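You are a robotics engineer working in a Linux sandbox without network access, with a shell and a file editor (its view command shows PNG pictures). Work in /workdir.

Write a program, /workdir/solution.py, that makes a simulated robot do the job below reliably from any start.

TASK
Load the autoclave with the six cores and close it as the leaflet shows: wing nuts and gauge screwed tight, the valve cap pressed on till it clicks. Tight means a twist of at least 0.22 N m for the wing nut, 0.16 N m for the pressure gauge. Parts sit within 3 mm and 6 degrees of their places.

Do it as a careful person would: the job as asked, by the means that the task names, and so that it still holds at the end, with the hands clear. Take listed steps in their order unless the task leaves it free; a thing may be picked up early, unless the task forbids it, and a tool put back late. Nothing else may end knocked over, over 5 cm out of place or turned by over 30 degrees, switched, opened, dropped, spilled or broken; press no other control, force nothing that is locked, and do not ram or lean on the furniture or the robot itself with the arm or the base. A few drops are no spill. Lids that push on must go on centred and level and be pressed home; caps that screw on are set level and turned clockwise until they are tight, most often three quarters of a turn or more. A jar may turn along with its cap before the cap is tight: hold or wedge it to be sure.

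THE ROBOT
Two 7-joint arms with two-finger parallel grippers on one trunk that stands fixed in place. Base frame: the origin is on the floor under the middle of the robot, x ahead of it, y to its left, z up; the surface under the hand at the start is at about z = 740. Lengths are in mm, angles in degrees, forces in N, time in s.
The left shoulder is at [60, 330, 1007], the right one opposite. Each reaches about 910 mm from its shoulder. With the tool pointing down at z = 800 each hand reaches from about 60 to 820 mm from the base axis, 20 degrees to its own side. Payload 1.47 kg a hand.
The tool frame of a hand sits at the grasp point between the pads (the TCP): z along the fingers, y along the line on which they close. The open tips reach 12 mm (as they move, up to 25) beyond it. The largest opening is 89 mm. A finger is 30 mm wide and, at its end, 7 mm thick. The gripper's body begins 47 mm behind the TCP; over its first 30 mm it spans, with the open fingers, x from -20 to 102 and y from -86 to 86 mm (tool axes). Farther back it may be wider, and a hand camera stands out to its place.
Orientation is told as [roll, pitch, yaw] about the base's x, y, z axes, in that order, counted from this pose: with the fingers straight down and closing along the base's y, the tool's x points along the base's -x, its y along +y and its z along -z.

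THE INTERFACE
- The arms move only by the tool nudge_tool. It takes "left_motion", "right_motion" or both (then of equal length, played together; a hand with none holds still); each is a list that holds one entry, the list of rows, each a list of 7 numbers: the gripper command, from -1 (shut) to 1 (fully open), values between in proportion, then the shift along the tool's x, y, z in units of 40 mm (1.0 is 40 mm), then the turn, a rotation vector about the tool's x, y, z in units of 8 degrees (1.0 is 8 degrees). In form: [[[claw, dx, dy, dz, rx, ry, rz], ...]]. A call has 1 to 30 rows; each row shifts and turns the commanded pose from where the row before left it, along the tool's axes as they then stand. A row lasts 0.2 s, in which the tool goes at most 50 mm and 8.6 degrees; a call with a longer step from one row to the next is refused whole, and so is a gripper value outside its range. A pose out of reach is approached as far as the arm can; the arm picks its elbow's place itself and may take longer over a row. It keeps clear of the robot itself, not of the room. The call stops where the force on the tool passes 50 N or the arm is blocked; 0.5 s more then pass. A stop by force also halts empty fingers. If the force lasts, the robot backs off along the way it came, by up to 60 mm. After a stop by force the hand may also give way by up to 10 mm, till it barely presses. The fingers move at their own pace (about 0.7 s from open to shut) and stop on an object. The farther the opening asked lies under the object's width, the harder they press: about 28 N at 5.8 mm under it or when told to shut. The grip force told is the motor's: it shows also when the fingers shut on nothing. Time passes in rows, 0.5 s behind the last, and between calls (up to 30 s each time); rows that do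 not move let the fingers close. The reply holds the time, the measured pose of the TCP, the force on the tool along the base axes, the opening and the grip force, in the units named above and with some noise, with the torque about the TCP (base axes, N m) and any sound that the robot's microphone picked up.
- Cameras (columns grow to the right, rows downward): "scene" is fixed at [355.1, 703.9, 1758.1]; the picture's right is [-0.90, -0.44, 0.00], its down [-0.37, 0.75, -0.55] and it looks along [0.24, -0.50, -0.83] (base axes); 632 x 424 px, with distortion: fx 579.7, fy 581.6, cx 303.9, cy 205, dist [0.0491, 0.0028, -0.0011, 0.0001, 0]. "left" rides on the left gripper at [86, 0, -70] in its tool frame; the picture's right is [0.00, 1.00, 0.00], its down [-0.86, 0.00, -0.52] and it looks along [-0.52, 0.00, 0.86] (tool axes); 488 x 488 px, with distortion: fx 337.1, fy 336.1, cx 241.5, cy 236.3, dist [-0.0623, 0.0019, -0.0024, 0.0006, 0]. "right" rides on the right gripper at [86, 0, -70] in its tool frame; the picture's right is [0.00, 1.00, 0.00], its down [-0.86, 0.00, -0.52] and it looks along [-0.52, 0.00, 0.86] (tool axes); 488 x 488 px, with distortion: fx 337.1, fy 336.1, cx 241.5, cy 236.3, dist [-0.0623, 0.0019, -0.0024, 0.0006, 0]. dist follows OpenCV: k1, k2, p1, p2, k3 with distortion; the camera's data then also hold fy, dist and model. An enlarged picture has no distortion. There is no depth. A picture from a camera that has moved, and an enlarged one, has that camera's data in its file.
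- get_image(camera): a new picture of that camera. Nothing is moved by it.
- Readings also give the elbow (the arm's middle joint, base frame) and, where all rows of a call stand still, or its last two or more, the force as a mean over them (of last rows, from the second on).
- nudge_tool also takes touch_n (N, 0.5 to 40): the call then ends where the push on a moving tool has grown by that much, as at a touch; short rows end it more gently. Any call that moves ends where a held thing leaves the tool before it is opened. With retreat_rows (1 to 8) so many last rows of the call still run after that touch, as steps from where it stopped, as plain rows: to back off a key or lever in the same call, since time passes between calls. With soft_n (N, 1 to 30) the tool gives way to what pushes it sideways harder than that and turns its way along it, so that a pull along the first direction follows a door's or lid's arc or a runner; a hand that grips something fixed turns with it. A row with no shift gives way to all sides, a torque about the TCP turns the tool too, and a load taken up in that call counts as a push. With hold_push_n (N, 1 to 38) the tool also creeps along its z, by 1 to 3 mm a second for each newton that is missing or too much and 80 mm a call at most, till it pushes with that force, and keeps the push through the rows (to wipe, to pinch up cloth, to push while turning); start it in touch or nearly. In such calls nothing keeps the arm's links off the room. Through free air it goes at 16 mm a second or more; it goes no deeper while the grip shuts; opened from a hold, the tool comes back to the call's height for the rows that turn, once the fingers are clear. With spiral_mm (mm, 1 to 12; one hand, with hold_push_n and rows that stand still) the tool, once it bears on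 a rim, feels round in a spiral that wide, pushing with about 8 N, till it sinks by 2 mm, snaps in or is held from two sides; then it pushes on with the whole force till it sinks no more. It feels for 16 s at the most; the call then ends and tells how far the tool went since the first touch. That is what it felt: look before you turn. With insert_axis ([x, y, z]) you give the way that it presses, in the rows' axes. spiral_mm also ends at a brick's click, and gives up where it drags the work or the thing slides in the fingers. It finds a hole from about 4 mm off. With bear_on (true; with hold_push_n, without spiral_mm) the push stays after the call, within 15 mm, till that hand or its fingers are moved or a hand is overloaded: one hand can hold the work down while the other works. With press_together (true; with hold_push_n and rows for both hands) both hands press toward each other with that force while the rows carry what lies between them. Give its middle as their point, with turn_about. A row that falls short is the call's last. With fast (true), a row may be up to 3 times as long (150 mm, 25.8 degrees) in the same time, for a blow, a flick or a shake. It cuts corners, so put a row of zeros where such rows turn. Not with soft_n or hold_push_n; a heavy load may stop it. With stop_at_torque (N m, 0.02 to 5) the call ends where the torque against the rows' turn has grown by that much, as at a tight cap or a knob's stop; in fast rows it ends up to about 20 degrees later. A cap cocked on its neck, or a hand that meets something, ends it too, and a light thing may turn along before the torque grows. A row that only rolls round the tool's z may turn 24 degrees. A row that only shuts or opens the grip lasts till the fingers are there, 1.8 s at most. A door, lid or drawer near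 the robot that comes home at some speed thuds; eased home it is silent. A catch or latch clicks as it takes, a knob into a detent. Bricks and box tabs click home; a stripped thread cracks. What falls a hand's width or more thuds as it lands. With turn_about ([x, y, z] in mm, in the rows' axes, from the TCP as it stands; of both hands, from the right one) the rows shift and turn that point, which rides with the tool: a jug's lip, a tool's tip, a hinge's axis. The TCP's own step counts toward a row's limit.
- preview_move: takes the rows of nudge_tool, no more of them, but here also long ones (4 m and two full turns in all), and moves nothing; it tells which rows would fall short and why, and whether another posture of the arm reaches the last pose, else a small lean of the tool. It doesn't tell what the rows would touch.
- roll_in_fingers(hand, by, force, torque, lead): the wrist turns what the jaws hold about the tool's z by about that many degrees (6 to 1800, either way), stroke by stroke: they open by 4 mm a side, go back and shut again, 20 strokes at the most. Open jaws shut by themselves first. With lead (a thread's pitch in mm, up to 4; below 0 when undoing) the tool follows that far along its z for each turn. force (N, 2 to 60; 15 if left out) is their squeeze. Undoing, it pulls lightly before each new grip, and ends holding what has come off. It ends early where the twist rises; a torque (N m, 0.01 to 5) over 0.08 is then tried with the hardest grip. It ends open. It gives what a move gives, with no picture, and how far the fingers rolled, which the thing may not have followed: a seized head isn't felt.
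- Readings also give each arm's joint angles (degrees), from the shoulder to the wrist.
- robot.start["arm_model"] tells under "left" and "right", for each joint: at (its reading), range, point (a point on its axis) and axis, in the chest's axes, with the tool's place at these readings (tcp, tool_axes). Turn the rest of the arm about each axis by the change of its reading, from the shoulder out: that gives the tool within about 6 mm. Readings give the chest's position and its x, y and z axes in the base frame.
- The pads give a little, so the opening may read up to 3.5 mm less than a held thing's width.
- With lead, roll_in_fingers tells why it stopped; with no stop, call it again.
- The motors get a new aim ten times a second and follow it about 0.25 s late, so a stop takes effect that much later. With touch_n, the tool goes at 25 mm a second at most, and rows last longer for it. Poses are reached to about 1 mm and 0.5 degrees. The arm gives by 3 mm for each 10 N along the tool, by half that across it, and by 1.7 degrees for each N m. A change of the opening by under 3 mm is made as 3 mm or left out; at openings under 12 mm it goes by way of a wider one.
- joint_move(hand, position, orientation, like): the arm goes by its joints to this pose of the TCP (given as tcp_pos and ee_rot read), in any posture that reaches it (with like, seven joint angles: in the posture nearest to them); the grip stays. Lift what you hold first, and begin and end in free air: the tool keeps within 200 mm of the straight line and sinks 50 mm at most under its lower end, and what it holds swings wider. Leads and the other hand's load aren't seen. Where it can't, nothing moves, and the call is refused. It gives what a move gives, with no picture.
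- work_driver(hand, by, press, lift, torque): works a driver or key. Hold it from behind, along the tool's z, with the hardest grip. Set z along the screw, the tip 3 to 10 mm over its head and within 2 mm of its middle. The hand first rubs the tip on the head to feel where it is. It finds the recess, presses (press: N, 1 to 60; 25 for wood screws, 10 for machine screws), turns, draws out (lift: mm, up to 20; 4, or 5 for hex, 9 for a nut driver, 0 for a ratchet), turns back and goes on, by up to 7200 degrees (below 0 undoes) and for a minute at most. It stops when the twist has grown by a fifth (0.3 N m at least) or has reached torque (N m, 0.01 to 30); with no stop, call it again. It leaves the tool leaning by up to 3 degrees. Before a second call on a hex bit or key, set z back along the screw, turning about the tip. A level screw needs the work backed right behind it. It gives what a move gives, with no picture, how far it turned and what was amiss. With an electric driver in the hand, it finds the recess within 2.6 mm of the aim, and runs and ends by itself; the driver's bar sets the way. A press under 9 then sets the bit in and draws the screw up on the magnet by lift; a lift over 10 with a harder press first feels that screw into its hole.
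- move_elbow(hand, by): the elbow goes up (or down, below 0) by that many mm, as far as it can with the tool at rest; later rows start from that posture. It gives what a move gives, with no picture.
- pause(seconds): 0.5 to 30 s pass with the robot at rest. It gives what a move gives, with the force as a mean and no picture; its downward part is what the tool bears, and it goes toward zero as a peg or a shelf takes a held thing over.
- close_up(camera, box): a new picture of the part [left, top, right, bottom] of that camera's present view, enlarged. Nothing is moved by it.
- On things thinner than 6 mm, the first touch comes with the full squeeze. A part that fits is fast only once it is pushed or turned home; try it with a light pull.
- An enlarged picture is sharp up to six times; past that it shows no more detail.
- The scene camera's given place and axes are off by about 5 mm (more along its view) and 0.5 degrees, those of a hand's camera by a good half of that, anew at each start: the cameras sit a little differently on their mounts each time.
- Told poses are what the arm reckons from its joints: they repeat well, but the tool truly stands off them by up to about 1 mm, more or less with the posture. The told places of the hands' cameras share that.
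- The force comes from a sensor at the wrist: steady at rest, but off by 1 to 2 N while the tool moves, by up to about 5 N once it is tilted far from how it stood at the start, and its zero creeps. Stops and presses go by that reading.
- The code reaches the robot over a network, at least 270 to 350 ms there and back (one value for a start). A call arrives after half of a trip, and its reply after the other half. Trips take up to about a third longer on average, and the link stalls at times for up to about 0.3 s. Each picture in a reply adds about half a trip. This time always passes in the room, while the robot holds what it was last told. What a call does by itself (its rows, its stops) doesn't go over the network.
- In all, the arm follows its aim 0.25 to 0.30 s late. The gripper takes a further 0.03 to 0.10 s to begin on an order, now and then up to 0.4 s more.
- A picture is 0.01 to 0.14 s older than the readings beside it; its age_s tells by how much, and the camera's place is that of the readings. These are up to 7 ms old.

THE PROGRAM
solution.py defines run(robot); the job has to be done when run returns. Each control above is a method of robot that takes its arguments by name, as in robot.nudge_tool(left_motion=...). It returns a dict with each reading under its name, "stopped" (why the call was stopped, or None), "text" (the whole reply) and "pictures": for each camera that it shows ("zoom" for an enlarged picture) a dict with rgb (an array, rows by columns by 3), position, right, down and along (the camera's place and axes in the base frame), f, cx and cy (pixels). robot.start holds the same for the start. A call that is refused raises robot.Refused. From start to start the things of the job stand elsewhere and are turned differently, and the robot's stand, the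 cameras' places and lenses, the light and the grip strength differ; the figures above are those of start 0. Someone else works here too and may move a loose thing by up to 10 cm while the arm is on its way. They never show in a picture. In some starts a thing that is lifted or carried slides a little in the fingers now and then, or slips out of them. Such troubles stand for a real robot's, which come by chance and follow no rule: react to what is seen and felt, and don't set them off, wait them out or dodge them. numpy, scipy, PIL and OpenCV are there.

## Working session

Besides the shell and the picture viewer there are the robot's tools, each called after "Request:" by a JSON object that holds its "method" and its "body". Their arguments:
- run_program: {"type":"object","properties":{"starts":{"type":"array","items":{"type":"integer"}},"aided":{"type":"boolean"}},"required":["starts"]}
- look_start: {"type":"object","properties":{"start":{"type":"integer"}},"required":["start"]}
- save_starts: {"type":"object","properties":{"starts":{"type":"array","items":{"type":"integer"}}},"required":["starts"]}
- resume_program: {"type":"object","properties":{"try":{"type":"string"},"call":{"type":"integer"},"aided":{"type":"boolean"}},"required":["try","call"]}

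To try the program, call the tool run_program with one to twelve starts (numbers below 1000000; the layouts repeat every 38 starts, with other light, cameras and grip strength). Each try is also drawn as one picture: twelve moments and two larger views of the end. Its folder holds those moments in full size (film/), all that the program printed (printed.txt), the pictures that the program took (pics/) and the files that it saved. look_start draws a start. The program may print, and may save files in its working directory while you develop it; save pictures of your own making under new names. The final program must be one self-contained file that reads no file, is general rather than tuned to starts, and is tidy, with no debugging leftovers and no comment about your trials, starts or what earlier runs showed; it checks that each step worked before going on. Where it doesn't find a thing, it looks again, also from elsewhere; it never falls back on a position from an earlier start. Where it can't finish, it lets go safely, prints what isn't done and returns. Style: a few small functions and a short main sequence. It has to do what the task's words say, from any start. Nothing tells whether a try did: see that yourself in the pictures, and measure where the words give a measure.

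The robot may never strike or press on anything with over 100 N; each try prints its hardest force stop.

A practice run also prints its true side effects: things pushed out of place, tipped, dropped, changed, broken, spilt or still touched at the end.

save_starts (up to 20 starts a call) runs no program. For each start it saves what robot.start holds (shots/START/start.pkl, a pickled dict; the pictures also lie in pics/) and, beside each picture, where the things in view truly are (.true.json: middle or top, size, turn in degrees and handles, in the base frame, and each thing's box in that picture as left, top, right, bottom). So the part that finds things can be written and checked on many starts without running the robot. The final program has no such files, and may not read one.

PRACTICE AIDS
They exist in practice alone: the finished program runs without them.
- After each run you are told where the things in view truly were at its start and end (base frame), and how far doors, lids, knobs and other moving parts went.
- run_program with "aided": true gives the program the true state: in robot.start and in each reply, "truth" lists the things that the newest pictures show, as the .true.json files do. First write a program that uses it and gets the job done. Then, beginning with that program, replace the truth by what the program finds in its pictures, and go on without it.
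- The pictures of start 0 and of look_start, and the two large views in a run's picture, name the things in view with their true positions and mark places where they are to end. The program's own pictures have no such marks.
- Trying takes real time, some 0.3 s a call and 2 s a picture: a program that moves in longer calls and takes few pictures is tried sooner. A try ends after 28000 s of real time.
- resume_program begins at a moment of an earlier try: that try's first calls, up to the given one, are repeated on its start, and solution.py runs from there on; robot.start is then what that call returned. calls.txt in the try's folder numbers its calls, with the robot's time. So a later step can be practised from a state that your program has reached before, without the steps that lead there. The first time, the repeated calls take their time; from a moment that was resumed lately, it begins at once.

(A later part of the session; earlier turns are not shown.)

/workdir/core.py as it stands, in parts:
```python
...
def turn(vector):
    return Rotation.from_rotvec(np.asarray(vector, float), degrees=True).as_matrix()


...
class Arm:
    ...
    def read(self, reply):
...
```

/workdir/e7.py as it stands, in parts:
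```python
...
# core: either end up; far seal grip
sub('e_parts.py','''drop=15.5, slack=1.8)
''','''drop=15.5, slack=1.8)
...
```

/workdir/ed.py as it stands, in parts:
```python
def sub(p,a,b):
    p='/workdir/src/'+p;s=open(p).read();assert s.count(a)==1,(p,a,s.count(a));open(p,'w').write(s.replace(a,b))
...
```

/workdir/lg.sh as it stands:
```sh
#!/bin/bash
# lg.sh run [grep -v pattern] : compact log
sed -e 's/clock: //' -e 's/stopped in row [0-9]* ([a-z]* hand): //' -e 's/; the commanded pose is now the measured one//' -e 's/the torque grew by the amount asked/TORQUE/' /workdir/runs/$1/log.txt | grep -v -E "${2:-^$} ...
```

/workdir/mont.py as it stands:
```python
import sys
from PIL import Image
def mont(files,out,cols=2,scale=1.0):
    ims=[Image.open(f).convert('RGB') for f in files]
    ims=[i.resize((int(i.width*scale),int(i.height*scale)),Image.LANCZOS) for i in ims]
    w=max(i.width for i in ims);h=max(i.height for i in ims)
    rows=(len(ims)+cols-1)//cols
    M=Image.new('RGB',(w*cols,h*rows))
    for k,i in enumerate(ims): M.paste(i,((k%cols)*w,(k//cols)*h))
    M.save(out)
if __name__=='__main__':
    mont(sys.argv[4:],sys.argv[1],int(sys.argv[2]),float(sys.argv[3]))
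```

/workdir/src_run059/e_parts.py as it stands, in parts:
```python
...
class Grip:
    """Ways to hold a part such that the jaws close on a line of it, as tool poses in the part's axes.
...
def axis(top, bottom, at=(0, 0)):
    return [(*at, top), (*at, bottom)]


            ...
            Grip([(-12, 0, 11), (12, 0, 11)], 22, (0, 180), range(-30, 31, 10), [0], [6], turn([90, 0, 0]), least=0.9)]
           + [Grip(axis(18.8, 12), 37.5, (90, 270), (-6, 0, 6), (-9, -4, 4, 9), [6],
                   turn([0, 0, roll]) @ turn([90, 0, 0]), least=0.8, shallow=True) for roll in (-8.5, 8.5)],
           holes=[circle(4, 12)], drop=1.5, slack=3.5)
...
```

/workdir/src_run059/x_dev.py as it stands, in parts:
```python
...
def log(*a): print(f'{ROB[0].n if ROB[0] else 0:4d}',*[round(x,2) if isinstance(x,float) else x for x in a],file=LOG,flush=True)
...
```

```bash
cd /workdir && cat src/i_steps.py
```

```text
# ---------------------------------------------------------------- fastening

Thread = namedtuple("Thread", "pitch home tips thickness opening torque")
THREADS = {NUT: Thread(1.25, 19, 16, 4, 48, 0.4), GAUGE: Thread(1.5, 40, 40, 22, 64, 0.34)}


def overhead(bench, point):
    """The arm that reaches the point from the most nearly upright, and its pose there at the end of a stroke."""
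    options = []
    for arm, lean in product(bench.arms, (0, 1.5, 3, 5, 8)):
        bearing = heading(point - arm.shoulder)
        end = pose(point, turn(polar(lean, bearing - 90)) @ pointing(bearing + 90)) @ pose([0, 0, -tip_reach(4)])
        ease = np.interp(arm.solve(raised(end, 22))[1][0], [-99, -20, 15], [-79, 0, 3])
        options.append((ease - 2 * lean + (arm is bench.working), arm, end))
    return max(options, key=lambda option: option[0])[1:]


def tighten(arm, limit, torque):
    """Creeps round by up to so many degrees; tells whether the twist, read at rest, got this high."""
    while limit > 0:
        before = arm.aim
        if arm.move(before @ spin(25), twist=1, stop_at_torque=max(0.05, torque - max(0, arm.torque[2]))):
            show(arm, "    creep")  #D
            for _ in range(4):
                arm.move(arm.aim @ spin(1), rest=2)
                log("    twist", round(torque, 2), arm.torque, arm.width)  #D
                if arm.torque[2] >= torque:
                    return True
        limit -= max(4, wrap(heading(before[:3, 1]) - heading(arm.aim[:3, 1])))
        log("    crept", round(limit), arm.torque, arm.width)  #D
    return False


def screw(bench, kind, seat, tight):
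    """Turns a part by its flat faces, half a turn at a time, until it is nearly home or tight. Its seat follows."""
    thread = THREADS[kind]
    arm, end = overhead(bench, apply(bench.pot @ seat, [0, 0, thread.tips]))
    left, arm.opening = wrap(heading((bench.pot @ seat)[:3, 0]) - heading(end[:3, 1]), 180) + 90, thread.opening
    glide(bench, arm, end @ spin(-left))
    if lower(arm, end @ spin(-left)) > 3:
        raise Trouble(f"the hand does not get down to the {kind.name}")
    rubs = False
    for _ in range(24):
        start, zero = arm.aim, arm.torque[2]
        arm.grip(0)
        if abs(arm.width - thread.thickness) > 2.5:
            raise Trouble(f"the jaws have missed the {kind.name}")
        free = min(left, (seat[2, 3] - thread.home) / thread.pitch * 360 - 60)
        if free > 5 and not rubs:
            rubs = arm.move(start @ spin(free / 2), start @ spin(free), twist=12, stop_at_torque=0.12)
            done = not tight and (rubs or free < left)
        else:
            done = not tight or tighten(arm, left - 10, zero + thread.torque)
        stroke = wrap(heading(start[:3, 1]) - heading(arm.aim[:3, 1]) - 90) + 90
        sunk = min(thread.pitch * stroke / 360, seat[2, 3] - thread.home)
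        seat[:], left, arm.opening = raised(seat, -sunk) @ spin(-stroke), left - stroke, thread.opening
        show(arm, f"  stroke {stroke:.0f} z {seat[2, 3]:.2f}")  #D
        if done:
            log("  screwed", kind.name, tight, desc(seat), "to go", round((seat[2, 3] - thread.home) / thread.pitch * 360))  #D
            arm.move(arm.aim, raised(arm.aim, kind.shape.corners[:, 2].max() - thread.tips + 12), step=6)
            return
        end, back = raised(end, -sunk), 180 * (left < 40)
        arm.move(arm.aim, *[end @ spin(-left - back * share) for share in (0, 0.5, 1)], twist=23.5)
        left += back
    raise Trouble(f"the {kind.name} does not get tight")


def press(bench, kind, seat):
    """Presses the cap home with the shut finger tips, which keep clear of the gauge."""
    frame, heard = bench.pot @ seat, "".join(arm.heard for arm in bench.arms)
    outward = heading(frame[:3, 3] - bench.pot[:3, 3])
    top = apply(frame, [0, 0, 23 + tip_reach(0)]) + polar(7, outward)
    tools = np.array([pose(top, pointing(outward + yaw)) for yaw in (0, 180)])
    arm, tool = tips_over(bench, tools, np.ones(2, bool))
    arm.heard = heard
    if not 0.5 < lower(arm, tool) < 7:
        raise Trouble(f"the {kind.name} is not felt on the valve")
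    zero = arm.force[2]
    for _ in range(14):
        arm.move(raised(arm.aim, -2), step=1, rest=2)
        show(arm, "  press")  #D
        clicked = "snap" in arm.heard or "click" in arm.heard
        if arm.force[2] - zero > (15 if clicked else 36):
            break
    arm.move(raised(arm.aim, 60), step=10)
    if not clicked:
        raise Trouble(f"the {kind.name} has not clicked")


# ---------------------------------------------------------------- the steps

def check(bench, kind, seat, strict):
    """Looks at a seat from two sides; returns the pose of the part on it, or None. Both are in the pot's axes.

    A strict look asks for better proof that a part is there, or that a core is cocked.
    """
    views, radius = [], kind.shape.radius + (55 if kind is CORE else 15)
    for leans in ((16, 26, 8), (-14, -7, 0)):
        goal = bench.pot @ seat
        views.append(watch(bench, bench.working, middle(kind, goal), 230, radius, (180, 130, 230, 100, 260), leans=leans))
        refit_pot(bench, bench.working, (kind.shape, goal))
        views[-1].rebase(bench.pot)
    starts = seat @ np.array(standing(180) if kind in THREADS else standing())
    frame, share = best_fit(views, kind, list(starts), 0 if kind is GAUGE else 0.9, 0.84 * (strict and kind is CORE))
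    log("  check", kind.name, desc(frame), "seat", desc(seat), round(share, 2))  #D
    for view in views: drawn(view, (kind.shape, frame), name=f"check{views.index(view)}_" + kind.name)  #D
    if share < (rivals(views, seat) if kind is CORE else 0.5 + 0.08 * strict) or frame[2, 3] < seat[2, 3] - 3:
        return None
    if kind is CORE:
        refit_tray(bench, views, frame)
    return frame


def rivals(views, seat):
    """How well a standing core has to fit to be likelier than an empty ring, or than a core on its side."""
    empty = fit(views, RING, seat, (1, 1, 0.1, 0.1, 0.1, 0.1), 2)[1]
    toppled = best_fit(views, CORE, [seat @ rest @ pose(-12 * UP) for rest in lying(14, 180, 20)], 0)[1]
    log("    empty", empty - 0.25, "toppled", toppled)  #D
    return max(0.45, empty - 0.25, toppled - 0.05)


def refit_tray(bench, views, core):
    """Follows the tray that was put in last, which a core may have nudged."""
    shape, seat = bench.tray()
    for view in views:
        view.blockers = [entry for entry in view.blockers if entry[0] is not shape] + [(CORE.shape, core)]
    frame, share = fit(views, shape, seat, (1, 1, 0.03, 0.05, 0.05, 2), 2)
    log("  tray", desc(seat), "->", desc(frame), round(share, 2), "core in tray", apply(inverse(frame), core[:3, 3]))  #D
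    if share > 0.4:
        seat[:] = frame


def sits(frame, seats):
    """Whether a part in this pose is in its place."""
    askew = np.abs(wrap(heading(frame[:3, 0]) - heading(seats[:, :3, 0].T))).min()
    return apart(frame, seats[0]) < 2.8 and frame[2, 3] - seats[0, 2, 3] < 3 and slant(frame) < 5.5 and askew < 4


def persist(step, bench, kind, *details):
    """Repeats a step that runs into trouble, each time a little differently."""
    bench.doubt, bench.relays, bench.near = 0, 0, None
    while True:
        try:
            return step(bench, kind, *details)
        except (Trouble, bench.robot.Refused) as trouble:
            log("TROUBLE", trouble)  #D
            bench.doubt, bench.near = bench.doubt + 0.3, bench.working.pose[:3, 3]
            let_go(bench.working)
            if bench.doubt > 3:
                raise Lost(trouble) from None


def install(bench, kind, seats, base=np.eye(4)):
    """Fetches a part and sets it on one of the seats on the base. That and the pose returned are in the pot's axes."""
    frame = check(bench, kind, base @ seats[0], True) if bench.doubt else None
    for attempt in range(10):
        goals = base @ seats
        if frame is not None and sits(frame, goals):
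            seat = pose([*frame[:2, 3], goals[0, 2, 3]]) @ spin(heading(frame[:3, 0]))
            bench.fitted.append((kind.shape, seat))
            keep(bench)  #D
            return seat
        placed = cocked = frame is not None and kind is CORE and slant(frame) < 25 and attempt + 3 * bench.doubt < 5
        if cocked:
            coax(bench, bench.pot @ frame, bench.pot @ goals[0])
        else:
            frame = find(bench, kind, bench.near) if frame is None else bench.pot @ frame
            goal, placed = carry(bench, kind, frame, bench.pot @ goals)
            bench.near = middle(kind, goal)
        frame = check(bench, kind, goals[0], cocked) if placed else None
    raise Trouble(f"the {kind.name} does not go into its place")


def move_load(bench, seats, *strays):
    """Carries the carrier by its rod, with all that is on it, to one of these seats. Returns how that moved the load."""
    load, bench.fitted = bench.fitted, []
    carrier = bench.pot @ load[0][1]
    parts = [(shape, inverse(carrier) @ frame) for shape, frame in [(shape, bench.pot @ seat) for shape, seat in load] + list(strays)]
    shape = Shape([apply(frame, solid) for shape, frame in parts for solid in shape.solids],
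                  [apply(frame, rim) for shape, frame in parts for rim in shape.rims])
    low = np.clip(max(apply(frame, part.corners)[:, 2].max() for part, frame in parts[1:]) + 1, 54, 69)
    kind = Kind("loaded carrier", shape, [], 0, [], [0], [Grip(axis(77, low), 8, ROUND, range(-10, 11, 5), [0], [38.5 - low / 2])], slack=9)
    try:
        goal = carry(bench, kind, carrier, seats)[0]
        seen = check(bench, kind, inverse(bench.pot) @ goal, False)
    finally:
        bench.fitted = load
    if seen is None:
        raise Lost("the loaded carrier is not where it was set down")
    shift = squared(kind, seen) @ inverse(load[0][1])
    for _, seat in load:
        seat[:] = shift @ seat
    return bench.pot @ shift @ inverse(bench.pot)


def lift_out(bench, kind, frame):
    """Stands the carrier on the bench, since no hand gets at a part that lies in the pot. Returns where that is then."""
    spot = free_spots(bench, CARRIER, bench.pot, bench.nearest(bench.pot[:3, 3]).shoulder)[0]
    return move_load(bench, set_down(CARRIER, spot, range(0, 360, 30), [0]), (kind.shape, frame)) @ frame


def put_back(bench, kind, seats):
    """Returns the carrier to its seat, if it had to come out."""
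    for _ in range(4):
        if sits(bench.fitted[0][1], seats):
            return
        move_load(bench, bench.pot @ seats)
    raise Trouble(f"the {kind.name} does not go back into its place")


def load_tray(bench, kind, seat, level):
    """Puts a tray into the pot and a core into each of its rings. Returns the tray's pose."""
    tray = persist(install, bench, kind, seat @ kind.turns)
    for ring in RINGS:
        persist(install, bench, CORE, pose(ring + level * UP) @ ANY_TURN, tray)
        persist(put_back, bench, CARRIER, FLOOR @ CARRIER.turns)
    return tray


def load_cores(bench):
    carrier = load_tray(bench, CARRIER, FLOOR, 4)
    load_tray(bench, SHELF, pose([*carrier[:2, 3], -46]), 3)


def cover_pot(bench):
    persist(install, bench, SEAL, ANY_TURN)
    persist(install, bench, LID, pose(8 * UP) @ spin(-90) @ LID.turns)
    for stud in STUDS:
        persist(install, bench, WASHER, pose(stud + 14 * UP) @ ANY_TURN)


def fasten_nuts(bench):
    """Runs each nut down, and only then tightens them crosswise, so that the lid stays level."""
    nuts = []
    for stud in STUDS:
        nuts.append(persist(install, bench, NUT, pose(stud + 26.5 * UP) @ ANY_TURN))
        persist(screw, bench, NUT, nuts[-1], False)
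    for nut in nuts[::2] + nuts[1::2]:
        persist(screw, bench, NUT, nut, True)


def fit_gauge(bench):
    persist(screw, bench, GAUGE, persist(install, bench, GAUGE, pose(44.5 * UP) @ ANY_TURN), True)


def fit_cap(bench):
    persist(press, bench, CAP, persist(install, bench, CAP, pose(polar(36, -90, 20.5)) @ ANY_TURN))


def run(robot):
    bench = Bench(robot)
    steps = {"finding the pot": find_pot, "loading the cores": load_cores, "seal, lid and washers": cover_pot,
             "wing nuts": fasten_nuts, "gauge": fit_gauge, "valve cap": fit_cap}
    try:
        for name, step in list(steps.items()):
            step(bench)
            del steps[name]
    except (Lost, robot.Refused) as reason:
        log("LOST", reason)  #D
        print(f"Not done: {'; '.join(steps)} ({reason}).")
    else:
        print("The autoclave is loaded and closed.")
    bench.working.park()
```

```bash
cd /workdir && cat tr.sh sh.sh src/x_dev.py src/y9.py; ls runs | tail -15; for s in 78 94; do echo == $s; ./tr.sh 059_start$s 150 | grep -v "UNWIND\|ELBOW" | head -40; done
```

```text
#!/bin/bash
# tr.sh run : only the unusual things of a run
echo "== $1"; grep -E "TROUBLE|LOST|!!|BLOCKED|drag |relay|refused|UNWIND|coaxed|check |set: |nothing" /workdir/runs/$1/log.txt | sed -E -e 's/ part \[.*//' -e 's/ seat \[[^]]*\]//' -e 's/ tool \[.*//' -e 's/sl([0-9.]+)@-?[0-9]+/sl\1/' -e 's/(UNWIND).*/\1/' -e 's/err \[.*T \[[^]]*\]//' -e 's/relay \[([0-9.-]+) ([0-9.-]+) [0-9.]+ (sl[0-9]+).*/relay \1 \2 \3/' -e 's/!! stopped in row.*//' -e 's/ hx[-0-9.]+//' | awk '{ if ($2=="set:") {n++; g=g" "$6; next} if (n>1) printf "  tries:%s\n",g; n=0; g=""; if ($2=="check" && $NF>=0.66) next; if (NF>1) {$1=$1; print substr($0,1,'${2:-150}')} }'
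#!/bin/bash
# sh.sh run from to [width] [extra grep -v] : compact excerpt
./lg.sh $1 "firm|  pot |level|empty|ELBOW|UNWIND|    off|steer|check ${5:+|$5}" 400 | awk -v a=$2 -v b=$3 '$1>=a && $1<=b' | sed -E -e 's/ goal \[([0-9.-]+ [0-9.-]+ [0-9.]+)[^]]*\]/ goal \1/' -e 's/ T \[[^]]*\]//' -e 's/in hand .* -> /in hand /' -e 's/ seat .*\] / /' -e 's/err \[0. 0. 0.\] //' -e 's/  +/ /g' | cut -c1-${4:-190}


import pickle,os,glob,json,time
EMPTY=False;LOG=open('log.txt','w');SHOT=[0];ROB=[None]
np.set_printoptions(precision=2,suppress=True,linewidth=200)
def log(*a): print(f'{ROB[0].n if ROB[0] else 0:4d}',*[round(x,2) if isinstance(x,float) else x for x in a],file=LOG,flush=True)
def desc(T):
    return f"[{T[0,3]:.1f} {T[1,3]:.1f} {T[2,3]:.1f} sl{slant(T):.1f}@{heading(T[:3,2]):.0f} hx{heading(T[:3,0]):.1f}]"
def show(a,t=''):
    log(t,a.name,desc(a.pose),'err',a.pose[:3,3]-a.aim[:3,3],'w',a.width,'F',a.force,'T',a.torque,*[l[:300].replace("the force on the tool changed by as much as was asked; the commanded pose now lies on the row's line, as far along as the tool got",'TOUCH') for l in a.text.split('\n') if not l.startswith(('left_','right_','chest','left joints','right joints','stops so far'))])
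class Counted:
    """counts calls, keeps the last reply"""
    def __init__(s,robot):
        s.r=robot;s.n=0;s.start=dict(robot.start);s.Refused=robot.Refused;s.last=robot.start;ROB[0]=s
        if 'arm_model' not in s.start: s.start['arm_model']=pickle.load(open('/workdir/shots/0/start.pkl','rb'))['arm_model']
    def __getattr__(s,k):
        def f(**kw):
            s.n+=1;r=getattr(s.r,k)(**kw);s.last=r
            for l in r['text'].split('\n'):
                if any(w in l for w in ('sound','heard','thud','click','crack','left the','slip')): log('   !!',l[:200])
            return r
        return f
def drawn(v,*sf,name=None):
    im=v.rgb.astype(np.uint8).copy()
    for s,f in sf:
        for u in v.project(apply(f,s.outline(v,f)[0])): cv2.circle(im,tuple(np.round(u*16).astype(int).tolist()),12,(0,255,0),-1,cv2.LINE_AA,4)
    n=f'{ROB[0].n:04d}_{name}'.replace(' ','');cv2.putText(im,n,(5,22),0,.7,(255,255,0),2)
    cv2.imwrite(n+'.jpg',im[...,::-1])
def truths(robot,*names):
    for t in robot.last.get('truth',[]):
        if not names or any(n in t['name'] for n in names): log('   truth',t['name'],t['centre'],t['yaw'],t['tilt'],t['foot_top_z'])
def keep(bench,name='bench'):
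    """state for resumed experiments"""
    pickle.dump(dict(pot=bench.pot,fitted=[([k.name for k in KINDS if k.shape is s][0],f) for s,f in bench.fitted],ground=bench.ground.astype(np.uint16),bulky=bench.bulky,top=bench.top,roof=bench.roof.astype(np.uint16),working=bench.working.name,
        arms=[(a.mount,a.tint,a.opening,a.aim) for a in bench.arms]),open(f'{name}{ROB[0].n}.pkl','wb'))
def restore(bench,path):
    D=pickle.load(open(path,'rb'));bench.pot=D['pot'];bench.fitted=[({k.name:k for k in KINDS}[n].shape,f) for n,f in D['fitted']]
    bench.ground=D['ground'].astype(np.float32);bench.bulky=D['bulky'];bench.top=D.get('top',bench.top);bench.roof=D.get('roof',bench.roof).astype(np.float32);bench.working=[a for a in bench.arms if a.name==D['working']][0]
    for a,x in zip(bench.arms,D['arms']): a.mount,a.tint,a.opening,a.aim=x


whole=run
def run(robot):
    whole(Counted(robot))
056_start12
057_start12
058_start9
059_start123
059_start78
059_start81
059_start83
059_start84
059_start86
059_start90
059_start91
059_start92
059_start93
059_start94
059_start95
== 78
== 059_start78
647 plan wing nut left cost 0.0 of 41 relay 525.0 205.0 sl90
677 plan wing nut right cost 2.61 of 50 relay 525.0 205.0 sl0
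  tries: 0.8 0.2
788 plan wing nut right cost 2.26 of 77 relay 525.0 205.0 sl0
  tries: -0.6 -0.6
992 refused [330.0 -480.0 1020.0 sl180.0] [-109.5 38.1 112.1 144. -39. 14.7 -2.7] it found no way there; nothing moved
994 refused [330.0 -480.0 1020.0 sl180.0] [-116.6 32. 122.8 124.9 -28. 71.9 2.2] it found no way there; nothing moved
996 refused [330.0 -480.0 1020.0 sl180.0] [-112. 18.1 114. 114.6 -19.7 94.6 2. ] it found no way there; nothing moved
998 refused [330.0 -480.0 1020.0 sl180.0] [-112.4 10. 109. 113. -18.1 102.3 5.2] it found no way there; nothing moved
1000 refused [330.0 -480.0 1020.0 sl180.0] [-114.5 11.1 109.1 114.2 -20.8 105.6 13.2] it found no way there; nothing moved
1002 refused [330.0 -480.0 1020.0 sl180.0] [-115.3 10.9 108.2 115.1 -21.6 108. 17.7] it found no way there; nothing moved
1004 refused [330.0 -480.0 1020.0 sl180.0] [-117.9 11.1 109.6 116. -22. 109.4 21. ] it found no way there; nothing moved
1006 refused [330.0 -480.0 1020.0 sl180.0] [-118.2 11.6 109.2 116.6 -22.3 110.8 23.2] it found no way there; nothing moved
1008 refused [330.0 -480.0 1020.0 sl180.0] [-118.2 12. 108.7 116.9 -22.2 111.9 25. ] it found no way there; nothing moved
1010 refused [330.0 -480.0 1020.0 sl180.0] [-118.3 12.6 108.5 117.3 -22.2 112.6 26.5] it found no way there; nothing moved
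  tries: 6.1 6.9 -0.1
1239 plan gauge right cost 1.41 of 162 relay 525.0 220.0 sl0
  tries: -0.1 -0.2
1382 !! heard: snap
== 94
== 059_start94
432 plan lid left cost 1.23 of 54 relay 570.0 340.0 sl0
  tries: -0.3 -0.8
928 plan wing nut left cost 1.45 of 20 relay 480.0 -110.0 sl0
939 TROUBLE the jaws have missed the wing nut
951 check wing nut [48.2 -48.9 25.0 sl0.0] 0.4
959 plan wing nut left cost 1.53 of 18 relay 465.0 -110.0 sl0
970 TROUBLE the jaws have missed the wing nut
982 check wing nut [48.2 -48.6 25.0 sl0.2] 0.37
990 plan wing nut left cost 1.54 of 18 relay 465.0 -125.0 sl0
1001 TROUBLE the jaws have missed the wing nut
1013 check wing nut [48.7 -48.6 25.2 sl0.1] 0.32
1021 plan wing nut left cost 1.63 of 18 relay 465.0 -125.0 sl0
  tries: 0.3 1.1
1243 plan gauge left cost 1.57 of 175 relay 570.0 295.0 sl0
  tries: -0.3 -1.0
1349 plan valve cap right cost 2.57 of 4 relay 570.0 280.0 sl90
1383 plan valve cap left cost 0.0 of 4 relay 570.0 295.0 sl90
  tries: -0.5 0.8
1449 !! heard: snap
```

```bash
cd /workdir && ./sh.sh 059_start78 960 1030 200 | head -70; grep -n "UNWIND\|ELBOW\|STAGE" runs/059_start78/log.txt | awk '$2>900 && $2<1100' | cut -c1-220
```

```text
 961 stroke 180 z 21.29 left [451.5 -37.0 902.8 sl179.8@-107 hx-133.3] err [ 0.86 -1.39 0.53] w 4.4 F [ 2.1 -2.6 0.6] 2138.6
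 964 stroke 180 z 20.66 left [451.0 -36.8 902.7 sl179.4@-74 hx-133.2] err [ 0.36 -1.19 1.05] w 4.4 F [ 1.9 -2.6 0.6] 2149.2
 967 stroke 180 z 20.04 left [450.8 -37.0 901.5 sl179.7@-88 hx-133.2] err [ 0.16 -1.39 0.48] w 4.4 F [ 3. -3.4 0.6] 2158.5
 970 stroke 180 z 19.41 left [451.0 -37.0 901.2 sl179.6@-70 hx-133.2] err [ 0.36 -1.39 0.8 ] w 4.4 F [ 2.4 -3.2 0.5] 2167.7
 973 stroke 59 z 19.21 left [452.1 -36.6 900.7 sl179.6@-69 hx-12.3] err [ 1.46 -0.99 0.93] w 4.4 F [ 2.8 -2.4 0.6] 2175.1
 973 screwed wing nut False [-46.9 -46.4 19.2 sl0.0@0 hx167.6] to go 60
 979 inspect wing nut [ 558.03 -249.6 748. ] score 0.83 [569.5 -245.1 748.0 sl90.0@-150 hx-60.0]
 982 fit [568.6 -244.1 748.4 sl90.1@-148 hx-58.0] 0.81
 982 plan wing nut right cost 2.73 of 118 direct tool [550.9 -255.2 768.8 sl134.9@32 hx32.0] in part [-0.0 -20.4 20.8 sl135.0@90 hx-90.0]
 985 hover [568.7 -244.4 748.0 sl90.1@-148 hx-58.0] 0.85
 988 miss [ 0.42 0.46 -0.32]
 989 shut right [551.5 -255.0 768.1 sl135.0@32 hx32.0] err [ 0.42 0.46 -0.32] w 38.0 F [ 0.11 -0.09 0.41] 2217.3
 992 refused [330.0 -480.0 1020.0 sl180.0@0 hx-30.0] [-109.5 38.1 112.1 144. -39. 14.7 -2.7] it found no way there; nothing moved
 993 STAGE [-116.6 32. 122.8 124.9 -28. 71.9 2.2] [471.4 -367.2 1010.2 sl176.3@10 hx16.0] None False
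 994 refused [330.0 -480.0 1020.0 sl180.0@0 hx-30.0] [-116.6 32. 122.8 124.9 -28. 71.9 2.2] it found no way there; nothing moved
 995 STAGE [-112. 18.1 114. 114.6 -19.7 94.6 2. ] [412.0 -401.1 1009.6 sl159.0@-165 hx5.7] None False
 996 refused [330.0 -480.0 1020.0 sl180.0@0 hx-30.0] [-112. 18.1 114. 114.6 -19.7 94.6 2. ] it found no way there; nothing moved
 997 STAGE [-112.4 10. 109. 113. -18.1 102.3 5.2] [377.6 -428.9 1009.1 sl147.3@-165 hx-7.7] None False
 998 refused [330.0 -480.0 1020.0 sl180.0@0 hx-30.0] [-112.4 10. 109. 113. -18.1 102.3 5.2] it found no way there; nothing moved
 999 STAGE [-114.5 11.1 109.1 114.2 -20.8 105.6 13.2] [354.0 -449.4 1009.9 sl143.0@-166 hx-19.5] None False
1000 refused [330.0 -480.0 1020.0 sl180.0@0 hx-30.0] [-114.5 11.1 109.1 114.2 -20.8 105.6 13.2] it found no way there; nothing moved
1001 STAGE [-115.3 10.9 108.2 115.1 -21.6 108. 17.7] [335.9 -460.9 1009.4 sl139.4@-167 hx-27.6] None False
1002 refused [330.0 -480.0 1020.0 sl180.0@0 hx-30.0] [-115.3 10.9 108.2 115.1 -21.6 108. 17.7] it found no way there; nothing moved
1003 STAGE [-117.9 11.1 109.6 116. -22. 109.4 21. ] [323.1 -466.4 1009.6 sl137.4@-169 hx-33.1] None False
1004 refused [330.0 -480.0 1020.0 sl180.0@0 hx-30.0] [-117.9 11.1 109.6 116. -22. 109.4 21. ] it found no way there; nothing moved
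1005 STAGE [-118.2 11.6 109.2 116.6 -22.3 110.8 23.2] [313.1 -469.4 1009.6 sl135.7@-170 hx-36.6] None False
1006 refused [330.0 -480.0 1020.0 sl180.0@0 hx-30.0] [-118.2 11.6 109.2 116.6 -22.3 110.8 23.2] it found no way there; nothing moved
1007 STAGE [-118.2 12. 108.7 116.9 -22.2 111.9 25. ] [305.7 -470.6 1009.7 sl134.5@-171 hx-39.3] None False
1008 refused [330.0 -480.0 1020.0 sl180.0@0 hx-30.0] [-118.2 12. 108.7 116.9 -22.2 111.9 25. ] it found no way there; nothing moved
1009 STAGE [-118.3 12.6 108.5 117.3 -22.2 112.6 26.5] [301.3 -470.6 1009.6 sl133.8@-172 hx-41.2] None False
1010 refused [330.0 -480.0 1020.0 sl180.0@0 hx-30.0] [-118.3 12.6 108.5 117.3 -22.2 112.6 26.5] it found no way there; nothing moved
1011 STAGE [-117.7 12.1 107.5 117.3 -21.8 113.2 26.8] [297.0 -470.2 1009.4 sl132.8@-173 hx-42.6] None False
1014 in hand [-0.4 0.5 28.5 sl134.9@180 hx-89.4] 0.91
1018 miss [ 0.21 -0.49 11.05]
1018 set: rise -3.0 gap 6.1 part [543.2 -37.2 874.1 sl0.2@150 hx62.8] goal 543.7 -37.1 868.1 right [561.8 -45.7 894.0 sl135.1@154 hx-26.4] w 38.0 F [ 0.3 -0.4 1. ] 2262.2 TOUCH
1021 in hand [-0.9 0.4 28.5 sl134.9@180 hx-89.4] 0.89
1024 miss [-0.06 -0.47 11.86]
1024 set: rise -3.0 gap 6.9 part [542.0 -36.6 875.1 sl0.2@157 hx63.2] goal 543.9 -37.0 868.3 right [560.8 -45.2 894.7 sl135.1@154 hx-25.9] w 38.0 F [-0.1 -0.2 1.5] 2270.6 TOUCH
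1027 in hand [-0.6 0.2 28.5 sl134.9@180 hx-88.3] 0.89
1030 miss [ 0.31 -0.47 4.93]
1030 set: rise -3.0 gap -0.1 part [544.6 -37.5 868.3 sl0.2@135 hx62.8] goal 543.8 -36.8 868.4 right [563.4 -45.8 888.0 sl135.1@156 hx-24.9] w 38.0 F [ 0.4 -0.2 0.9] 2279.8 TOUCH
536: 926 ELBOW [-75.3  46.2 108.4 143.1 -27.8  24.3 -46.8] [-110.8   18.9  144.3  141.6   42.2   28.8  -97.8] [-1.24 -0.04 -1.01] None
537: 926 UNWIND [-110.8   18.9  144.3  141.6   42.2   28.8  -97.8] (array([[  30.63,  -14.66,    0.16,  139.78,   56.83,   37.19, -107.62]]), array([30.37]))
566: 990 UNWIND [-47.1  33.5  42.6 149.1 -20.4 -29.2 -27.3] (array([[   5.53,   15.58,    1.2 ,  135.6 ,  126.45,   21.63, -147.25]]), array([-15.]))
568: 993 STAGE [-116.6   32.   122.8  124.9  -28.    71.9    2.2] [471.4 -367.2 1010.2 sl176.3@10 hx16.0] None False
570: 995 STAGE [-112.    18.1  114.   114.6  -19.7   94.6    2. ] [412.0 -401.1 1009.6 sl159.0@-165 hx5.7] None False
572: 997 STAGE [-112.4   10.   109.   113.   -18.1  102.3    5.2] [377.6 -428.9 1009.1 sl147.3@-165 hx-7.7] None False
574: 999 STAGE [-114.5   11.1  109.1  114.2  -20.8  105.6   13.2] [354.0 -449.4 1009.9 sl143.0@-166 hx-19.5] None False
```

```bash
cd /workdir && ./sh.sh 059_start94 915 1050 200 | head -70; ls runs/059_start94/09[2-9]*.jpg runs/059_start94/10[0-5]*.jpg
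```

```text
 915 stroke 180 z 20.04 right [601.0 62.8 900.1 sl179.6@22 hx-53.9] err [ 0.1 0.5 -1.05] w 4.4 F [2.6 2.8 0. ] 2040.7
 918 stroke 180 z 19.41 right [600.7 63.3 899.5 sl179.7@36 hx-53.9] err [-0.2 1. -1.03] w 4.4 F [3. 3.9 0.1] 2050.0
 921 stroke 59 z 19.21 right [601.0 62.8 898.4 sl179.9@22 hx66.9] err [ 0.1 0.5 -1.5] w 4.4 F [2. 1.7 0. ] 2057.5
 921 screwed wing nut False [-46.9 -47.0 19.2 sl0.0@0 hx67.0] to go 60
 925 inspect wing nut [ 512.51 -140.45 747.23] score 0.79 [526.5 -140.5 748.0 sl90.0@180 hx-90.0]
 928 fit [526.1 -137.7 748.9 sl91.2@-173 hx-82.2] 0.89
 928 plan wing nut left cost 1.45 of 20 relay [480.0 -110.0 740.0 sl0.0@0 hx0.0] tool [500.0 -142.7 766.1 sl171.0@44 hx-173.1] in part [2.7 -17.6 26.2 sl96.0@98 hx98.5]
 934 hover [526.2 -138.1 748.9 sl91.0@-174 hx-83.4] 0.59
 937 miss [ 0.5 -0.87 0.8 ]
 939 shut left [501.4 -145.9 772.2 sl171.1@37 hx-173.4] err [ 1.3 -3.07 6.89] w 25.5 F [-0.34 0.4 6.6 ] 2105.3
 939 TROUBLE the jaws have missed the wing nut
 955 inspect wing nut [ 501.4 -145.9 772.2] score 0.77 [528.4 -146.9 748.0 sl90.0@180 hx-90.0]
 959 fit [528.5 -143.7 748.4 sl91.1@-171 hx-80.6] 0.88
 959 plan wing nut left cost 1.53 of 18 relay [465.0 -110.0 740.0 sl0.0@0 hx0.0] tool [502.6 -149.5 766.3 sl170.9@48 hx-171.5] in part [2.9 -18.2 26.2 sl96.0@98 hx98.5]
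 965 hover [529.3 -143.7 748.3 sl90.8@-171 hx-81.2] 0.63
 968 miss [-0.12 0.2 0.76]
 970 shut left [504.8 -151.2 772.5 sl170.9@42 hx-171.3] err [ 1.38 -1.7 7.02] w 25.5 F [0.36 0.09 5.68] 2188.0
 970 TROUBLE the jaws have missed the wing nut
 986 inspect wing nut [ 504.8 -151.2 772.5] score 0.77 [529.4 -148.4 748.0 sl90.0@-165 hx-75.0]
 990 fit [530.1 -150.2 748.8 sl91.3@-169 hx-78.3] 0.9
 990 plan wing nut left cost 1.54 of 18 relay [465.0 -125.0 740.0 sl0.0@0 hx0.0] tool [504.3 -157.0 766.2 sl170.9@48 hx-169.2] in part [2.8 -17.8 26.2 sl96.0@98 hx98.5]
 995 hover [530.1 -150.4 748.7 sl91.2@-169 hx-78.8] 0.66
 999 miss [-0.04 -0.03 1.1 ]
1001 shut left [506.7 -159.1 772.3 sl170.9@45 hx-169.1] err [ 2.36 -2.03 7.3 ] w 25.5 F [0.39 0.21 5.84] 2268.9
1001 TROUBLE the jaws have missed the wing nut
1017 inspect wing nut [ 506.7 -159.1 772.3] score 0.79 [531.3 -154.3 748.0 sl90.0@-165 hx-75.0]
1021 fit [531.9 -155.8 748.7 sl91.2@-167 hx-76.9] 0.86
1021 plan wing nut left cost 1.63 of 18 relay [465.0 -125.0 740.0 sl0.0@0 hx0.0] tool [511.3 -162.2 766.3 sl170.8@51 hx-167.8] in part [2.8 -17.9 21.2 sl96.0@98 hx98.5]
1026 hover [532.6 -155.2 748.6 sl91.1@-167 hx-77.0] 0.66
1029 miss [0.7 0.97 1.16]
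1031 shut left [513.0 -161.9 767.8 sl171.0@51 hx-168.1] err [ 1.1 -0.23 2.72] w 37.7 F [ 0.08 -0.6 3.03] 2346.9
1036 in hand [-18.9 1.9 22.2 sl97.6@-2 hx89.3] 0.82
1039 miss [0.28 0.51 0.24]
1042 miss [ 0.78 -0.19 5.3 ]
1042 set: rise -2.0 gap 0.3 part [465.1 -125.2 743.7 sl26.7@-0 hx-90.3] goal 465.0 -125.0 743.4 left [457.7 -128.5 771.8 sl123.5@15 hx-1.5] w 37.7 F [ 0.6 -1.1 1. ] 2372.8 TOUCH
runs/059_start94/0928_look_wingnut.jpg
runs/059_start94/0934_hover_wingnut.jpg
runs/059_start94/0951_check0_wingnut.jpg
runs/059_start94/0951_check1_wingnut.jpg
runs/059_start94/0959_look_wingnut.jpg
runs/059_start94/0965_hover_wingnut.jpg
runs/059_start94/0982_check0_wingnut.jpg
runs/059_start94/0982_check1_wingnut.jpg
runs/059_start94/0990_look_wingnut.jpg
runs/059_start94/0995_hover_wingnut.jpg
runs/059_start94/1013_check0_wingnut.jpg
runs/059_start94/1013_check1_wingnut.jpg
runs/059_start94/1021_look_wingnut.jpg
runs/059_start94/1026_hover_wingnut.jpg
runs/059_start94/1036_hand_wingnut.jpg
runs/059_start94/1055_look_wingnut.jpg
```

```bash
cd /workdir && cat > t32.py <<'E'
import re,glob,collections
st=collections.defaultdict(list)
for d in sorted(glob.glob('runs/04[1-9]_*')+glob.glob('runs/05*_*')):
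    try: L=open(d+'/log.txt').read().split('\n')
    except: continue
    last=None
    for i,l in enumerate(L):
        m=re.search(r'plan (wing nut|gauge|valve cap|core|washer) .* (direct|relay).*in part \[(\S+) (\S+) (\S+) sl([\d.]+)@(\S+)',l)
        if m: last=(m[1],abs(round(float(m[3])/2.6)),round(float(m[5])),round(float(m[6])))
        if '  shut' in l and last:
            miss='missed' in L[i+1]
            st[last].append((miss,d[5:],l.split()[0]))
            last=None
for k,v in sorted(st.items()):
    n=sum(x[0] for x in v)
    if k[0]=='wing nut' or n: print(k,len(v),'missed',n,[x[1:] for x in v if x[0]][:6])
E
python3 t32.py
```

```text
('core', 1, 12, 90) 1 missed 1 [('055_start3', '86')]
('core', 4, 12, 90) 2 missed 1 [('055_start3', '61')]
('core', 4, 34, 180) 67 missed 3 [('046_start11', '349'), ('059_start86', '409'), ('059_start90', '311')]
('core', 5, 31, 170) 18 missed 1 [('046_start2', '303')]
('core', 5, 43, 175) 29 missed 1 [('059_start91', '251')]
('core', 6, 42, 170) 132 missed 4 [('047_start2', '173'), ('050_start1', '233'), ('050_start45', '127'), ('050_start56', '177')]
('core', 7, 37, 164) 2 missed 1 [('047_start17', '275')]
('gauge', 0, 48, 123) 15 missed 1 [('047_start10', '1291')]
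('gauge', 2, 53, 125) 2 missed 1 [('059_start95', '1411')]
('valve cap', 3, 36, 180) 14 missed 1 [('047_start16', '1362')]
('wing nut', 0, 7, 90) 1 missed 0 []
('wing nut', 0, 8, 70) 1 missed 0 []
('wing nut', 0, 8, 90) 5 missed 0 []
('wing nut', 0, 10, 70) 1 missed 0 []
('wing nut', 0, 11, 90) 9 missed 0 []
('wing nut', 0, 13, 55) 1 missed 0 []
('wing nut', 0, 13, 110) 1 missed 0 []
('wing nut', 0, 15, 70) 2 missed 0 []
('wing nut', 0, 17, 125) 1 missed 0 []
('wing nut', 0, 18, 125) 35 missed 0 []
('wing nut', 0, 19, 125) 1 missed 0 []
('wing nut', 0, 20, 110) 8 missed 0 []
('wing nut', 0, 21, 125) 69 missed 0 []
('wing nut', 0, 21, 135) 15 missed 1 [('059_start83', '667')]
('wing nut', 0, 22, 90) 14 missed 0 []
('wing nut', 0, 22, 110) 6 missed 0 []
('wing nut', 0, 22, 135) 2 missed 0 []
('wing nut', 0, 24, 125) 4 missed 0 []
('wing nut', 0, 24, 135) 1 missed 0 []
('wing nut', 0, 26, 148) 8 missed 0 []
('wing nut', 0, 27, 125) 1 missed 0 []
('wing nut', 0, 28, 165) 4 missed 0 []
('wing nut', 0, 29, 165) 1 missed 0 []
('wing nut', 0, 30, 165) 1 missed 0 []
('wing nut', 0, 30, 180) 75 missed 1 [('049_start9', '416')]
('wing nut', 0, 31, 165) 1 missed 0 []
('wing nut', 0, 32, 165) 1 missed 0 []
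('wing nut', 0, 33, 180) 1 missed 0 []
('wing nut', 0, 34, 148) 1 missed 0 []
('wing nut', 0, 35, 180) 3 missed 0 []
('wing nut', 1, 11, 90) 8 missed 0 []
('wing nut', 1, 19, 90) 5 missed 0 []
('wing nut', 1, 21, 96) 9 missed 0 []
('wing nut', 1, 22, 84) 1 missed 0 []
('wing nut', 1, 22, 90) 1 missed 0 []
('wing nut', 1, 24, 90) 32 missed 1 [('059_start93', '1089')]
('wing nut', 1, 26, 96) 15 missed 9 [('050_start56', '1040'), ('050_start56', '1071'), ('050_start6', '987'), ('059_start93', '1033'), ('059_start93', '1062'), ('059_start93', '1115')]
('wing nut', 2, 11, 90) 4 missed 0 []
```

```bash
cd /workdir && cat > t33.py <<'E'
import re,glob,collections
import numpy as np
st=collections.defaultdict(list)
for d in sorted(glob.glob('runs/047_*')+glob.glob('runs/050_*')+glob.glob('runs/059_*')):
    L=open(d+'/log.txt').read().split('\n')
    tr=False
    for i,l in enumerate(L):
        if 'TROUBLE' in l: tr=True
        m=re.search(r'  check (.*?) \[.* ([\d.]+)$',l)
        if m:
            st[m[1],tr].append((float(m[2]),d[5:],l.split()[0]));tr=False
for k,v in sorted(st.items()):
    v.sort();s=np.array([x[0] for x in v])
    print(k,len(v),'pct',np.percentile(s,[0,5,25,50,75,100]).round(2), [x for x in v[:4]] if not k[1] else v[-2:])
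E
python3 t33.py
```

```text
('carrier', False) 36 pct [0.79 0.9  0.92 0.93 0.94 0.95] [(0.79, '050_start38', '112'), (0.89, '059_start90', '114'), (0.9, '050_start56', '115'), (0.91, '047_start47', '114')]
('core', False) 224 pct [0.4  0.72 0.81 0.85 0.9  0.96] [(0.4, '050_start85', '569'), (0.57, '047_start16', '210'), (0.58, '047_start5', '191'), (0.67, '050_start50', '208')]
('core', True) 28 pct [0.37 0.38 0.44 0.48 0.52 0.62] [(0.58, '047_start17', '286'), (0.62, '059_start123', '167')]
('gauge', False) 32 pct [0.67 0.72 0.8  0.87 0.89 0.94] [(0.67, '050_start13', '1536'), (0.69, '059_start78', '1305'), (0.74, '047_start17', '1303'), (0.74, '047_start2', '1394')]
('gauge', True) 19 pct [0.14 0.17 0.19 0.21 0.23 0.34] [(0.28, '059_start93', '1556'), (0.34, '047_start17', '1259')]
('lid', False) 34 pct [0.74 0.74 0.76 0.77 0.79 0.81] [(0.74, '047_start8', '486'), (0.74, '059_start81', '679'), (0.74, '059_start83', '493'), (0.74, '059_start84', '512')]
('lid', True) 2 pct [0.39 0.4  0.42 0.44 0.46 0.49] [(0.39, '050_start50', '563'), (0.49, '047_start6', '504')]
('seal', False) 34 pct [0.69 0.74 0.8  0.84 0.85 0.89] [(0.69, '050_start38', '495'), (0.73, '050_start56', '512'), (0.74, '050_start42', '531'), (0.75, '059_start86', '543')]
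('seal', True) 6 pct [0.39 0.39 0.39 0.4  0.42 0.45] [(0.42, '050_start13', '473'), (0.45, '050_start13', '445')]
('shelf', False) 39 pct [0.84 0.89 0.91 0.92 0.93 0.94] [(0.84, '059_start84', '320'), (0.87, '047_start16', '298'), (0.89, '059_start81', '335'), (0.89, '059_start81', '452')]
('shelf', True) 2 pct [0.76 0.76 0.78 0.8  0.81 0.83] [(0.76, '050_start38', '290'), (0.83, '059_start95', '286')]
('valve cap', False) 31 pct [0.64 0.71 0.81 0.84 0.88 0.92] [(0.64, '050_start42', '1404'), (0.69, '047_start2', '1479'), (0.73, '050_start57', '1550'), (0.74, '050_start41', '1594')]
('valve cap', True) 13 pct [0.08 0.09 0.22 0.25 0.25 0.27] [(0.27, '059_start84', '1536'), (0.27, '059_start84', '1618')]
('washer', False) 136 pct [0.57 0.62 0.73 0.82 0.87 0.94] [(0.57, '059_start92', '623'), (0.58, '047_start17', '692'), (0.6, '050_start1', '843'), (0.6, '059_start84', '625')]
('washer', True) 1 pct [0.42 0.42 0.42 0.42 0.42 0.42] [(0.42, '059_start81', '712')]
('wing nut', False) 135 pct [0.6  0.68 0.76 0.82 0.86 0.93] [(0.6, '059_start92', '1138'), (0.63, '059_start123', '741'), (0.66, '047_start1', '1450'), (0.66, '050_start13', '1214')]
('wing nut', True) 28 pct [0.19 0.21 0.25 0.29 0.33 0.43] [(0.4, '059_start94', '951'), (0.43, '050_start56', '1052')]
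```

```bash
cd /workdir && python3 mont.py v/a.png 4 0.5 runs/059_start92/0623_check*_washer.jpg runs/047_start17/0692_check*_washer.jpg runs/050_start1/0843_check*washer.jpg runs/059_start81/0712_check*washer.jpg && python3 -c "
from PIL import Image;print(Image.open('/workdir/v/a.png').size)"
```

```text
(976, 488)
```

View /workdir/v/a.png

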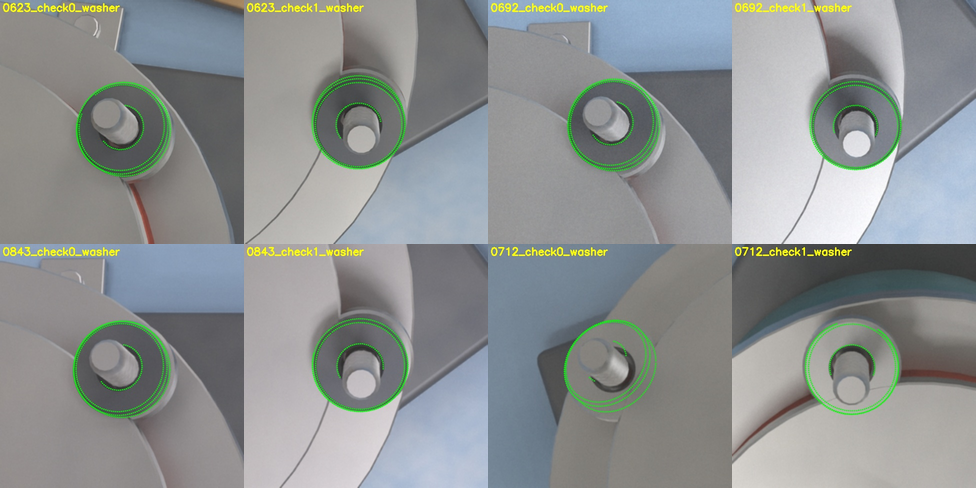

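```bash
cd /workdir && python3 - <<'E'
from ed import *
sub('e_parts.py','''           + [Grip(axis(18.8, 12), 37.5, (90, 270), (-6, 0, 6), (-9, -4, 4, 9), [6],
                   turn([0, 0, roll]) @ turn([90, 0, 0]), least=0.8, shallow=True) for roll in (-8.5, 8.5)],''',
'''           + [Grip(axis(18.8, 12), 37.5, (90, 270), tilts, (-shift, shift), [6], turn([0, 0, roll]) @ turn([90, 0, 0]),
                   least=0.8, shallow=True) for roll in (-8.5, 8.5) for tilts, shift in (((-6, 0, 6), 4), ([0], 9))],''')
E
./mk.sh y9
```

```text
(no output)
```

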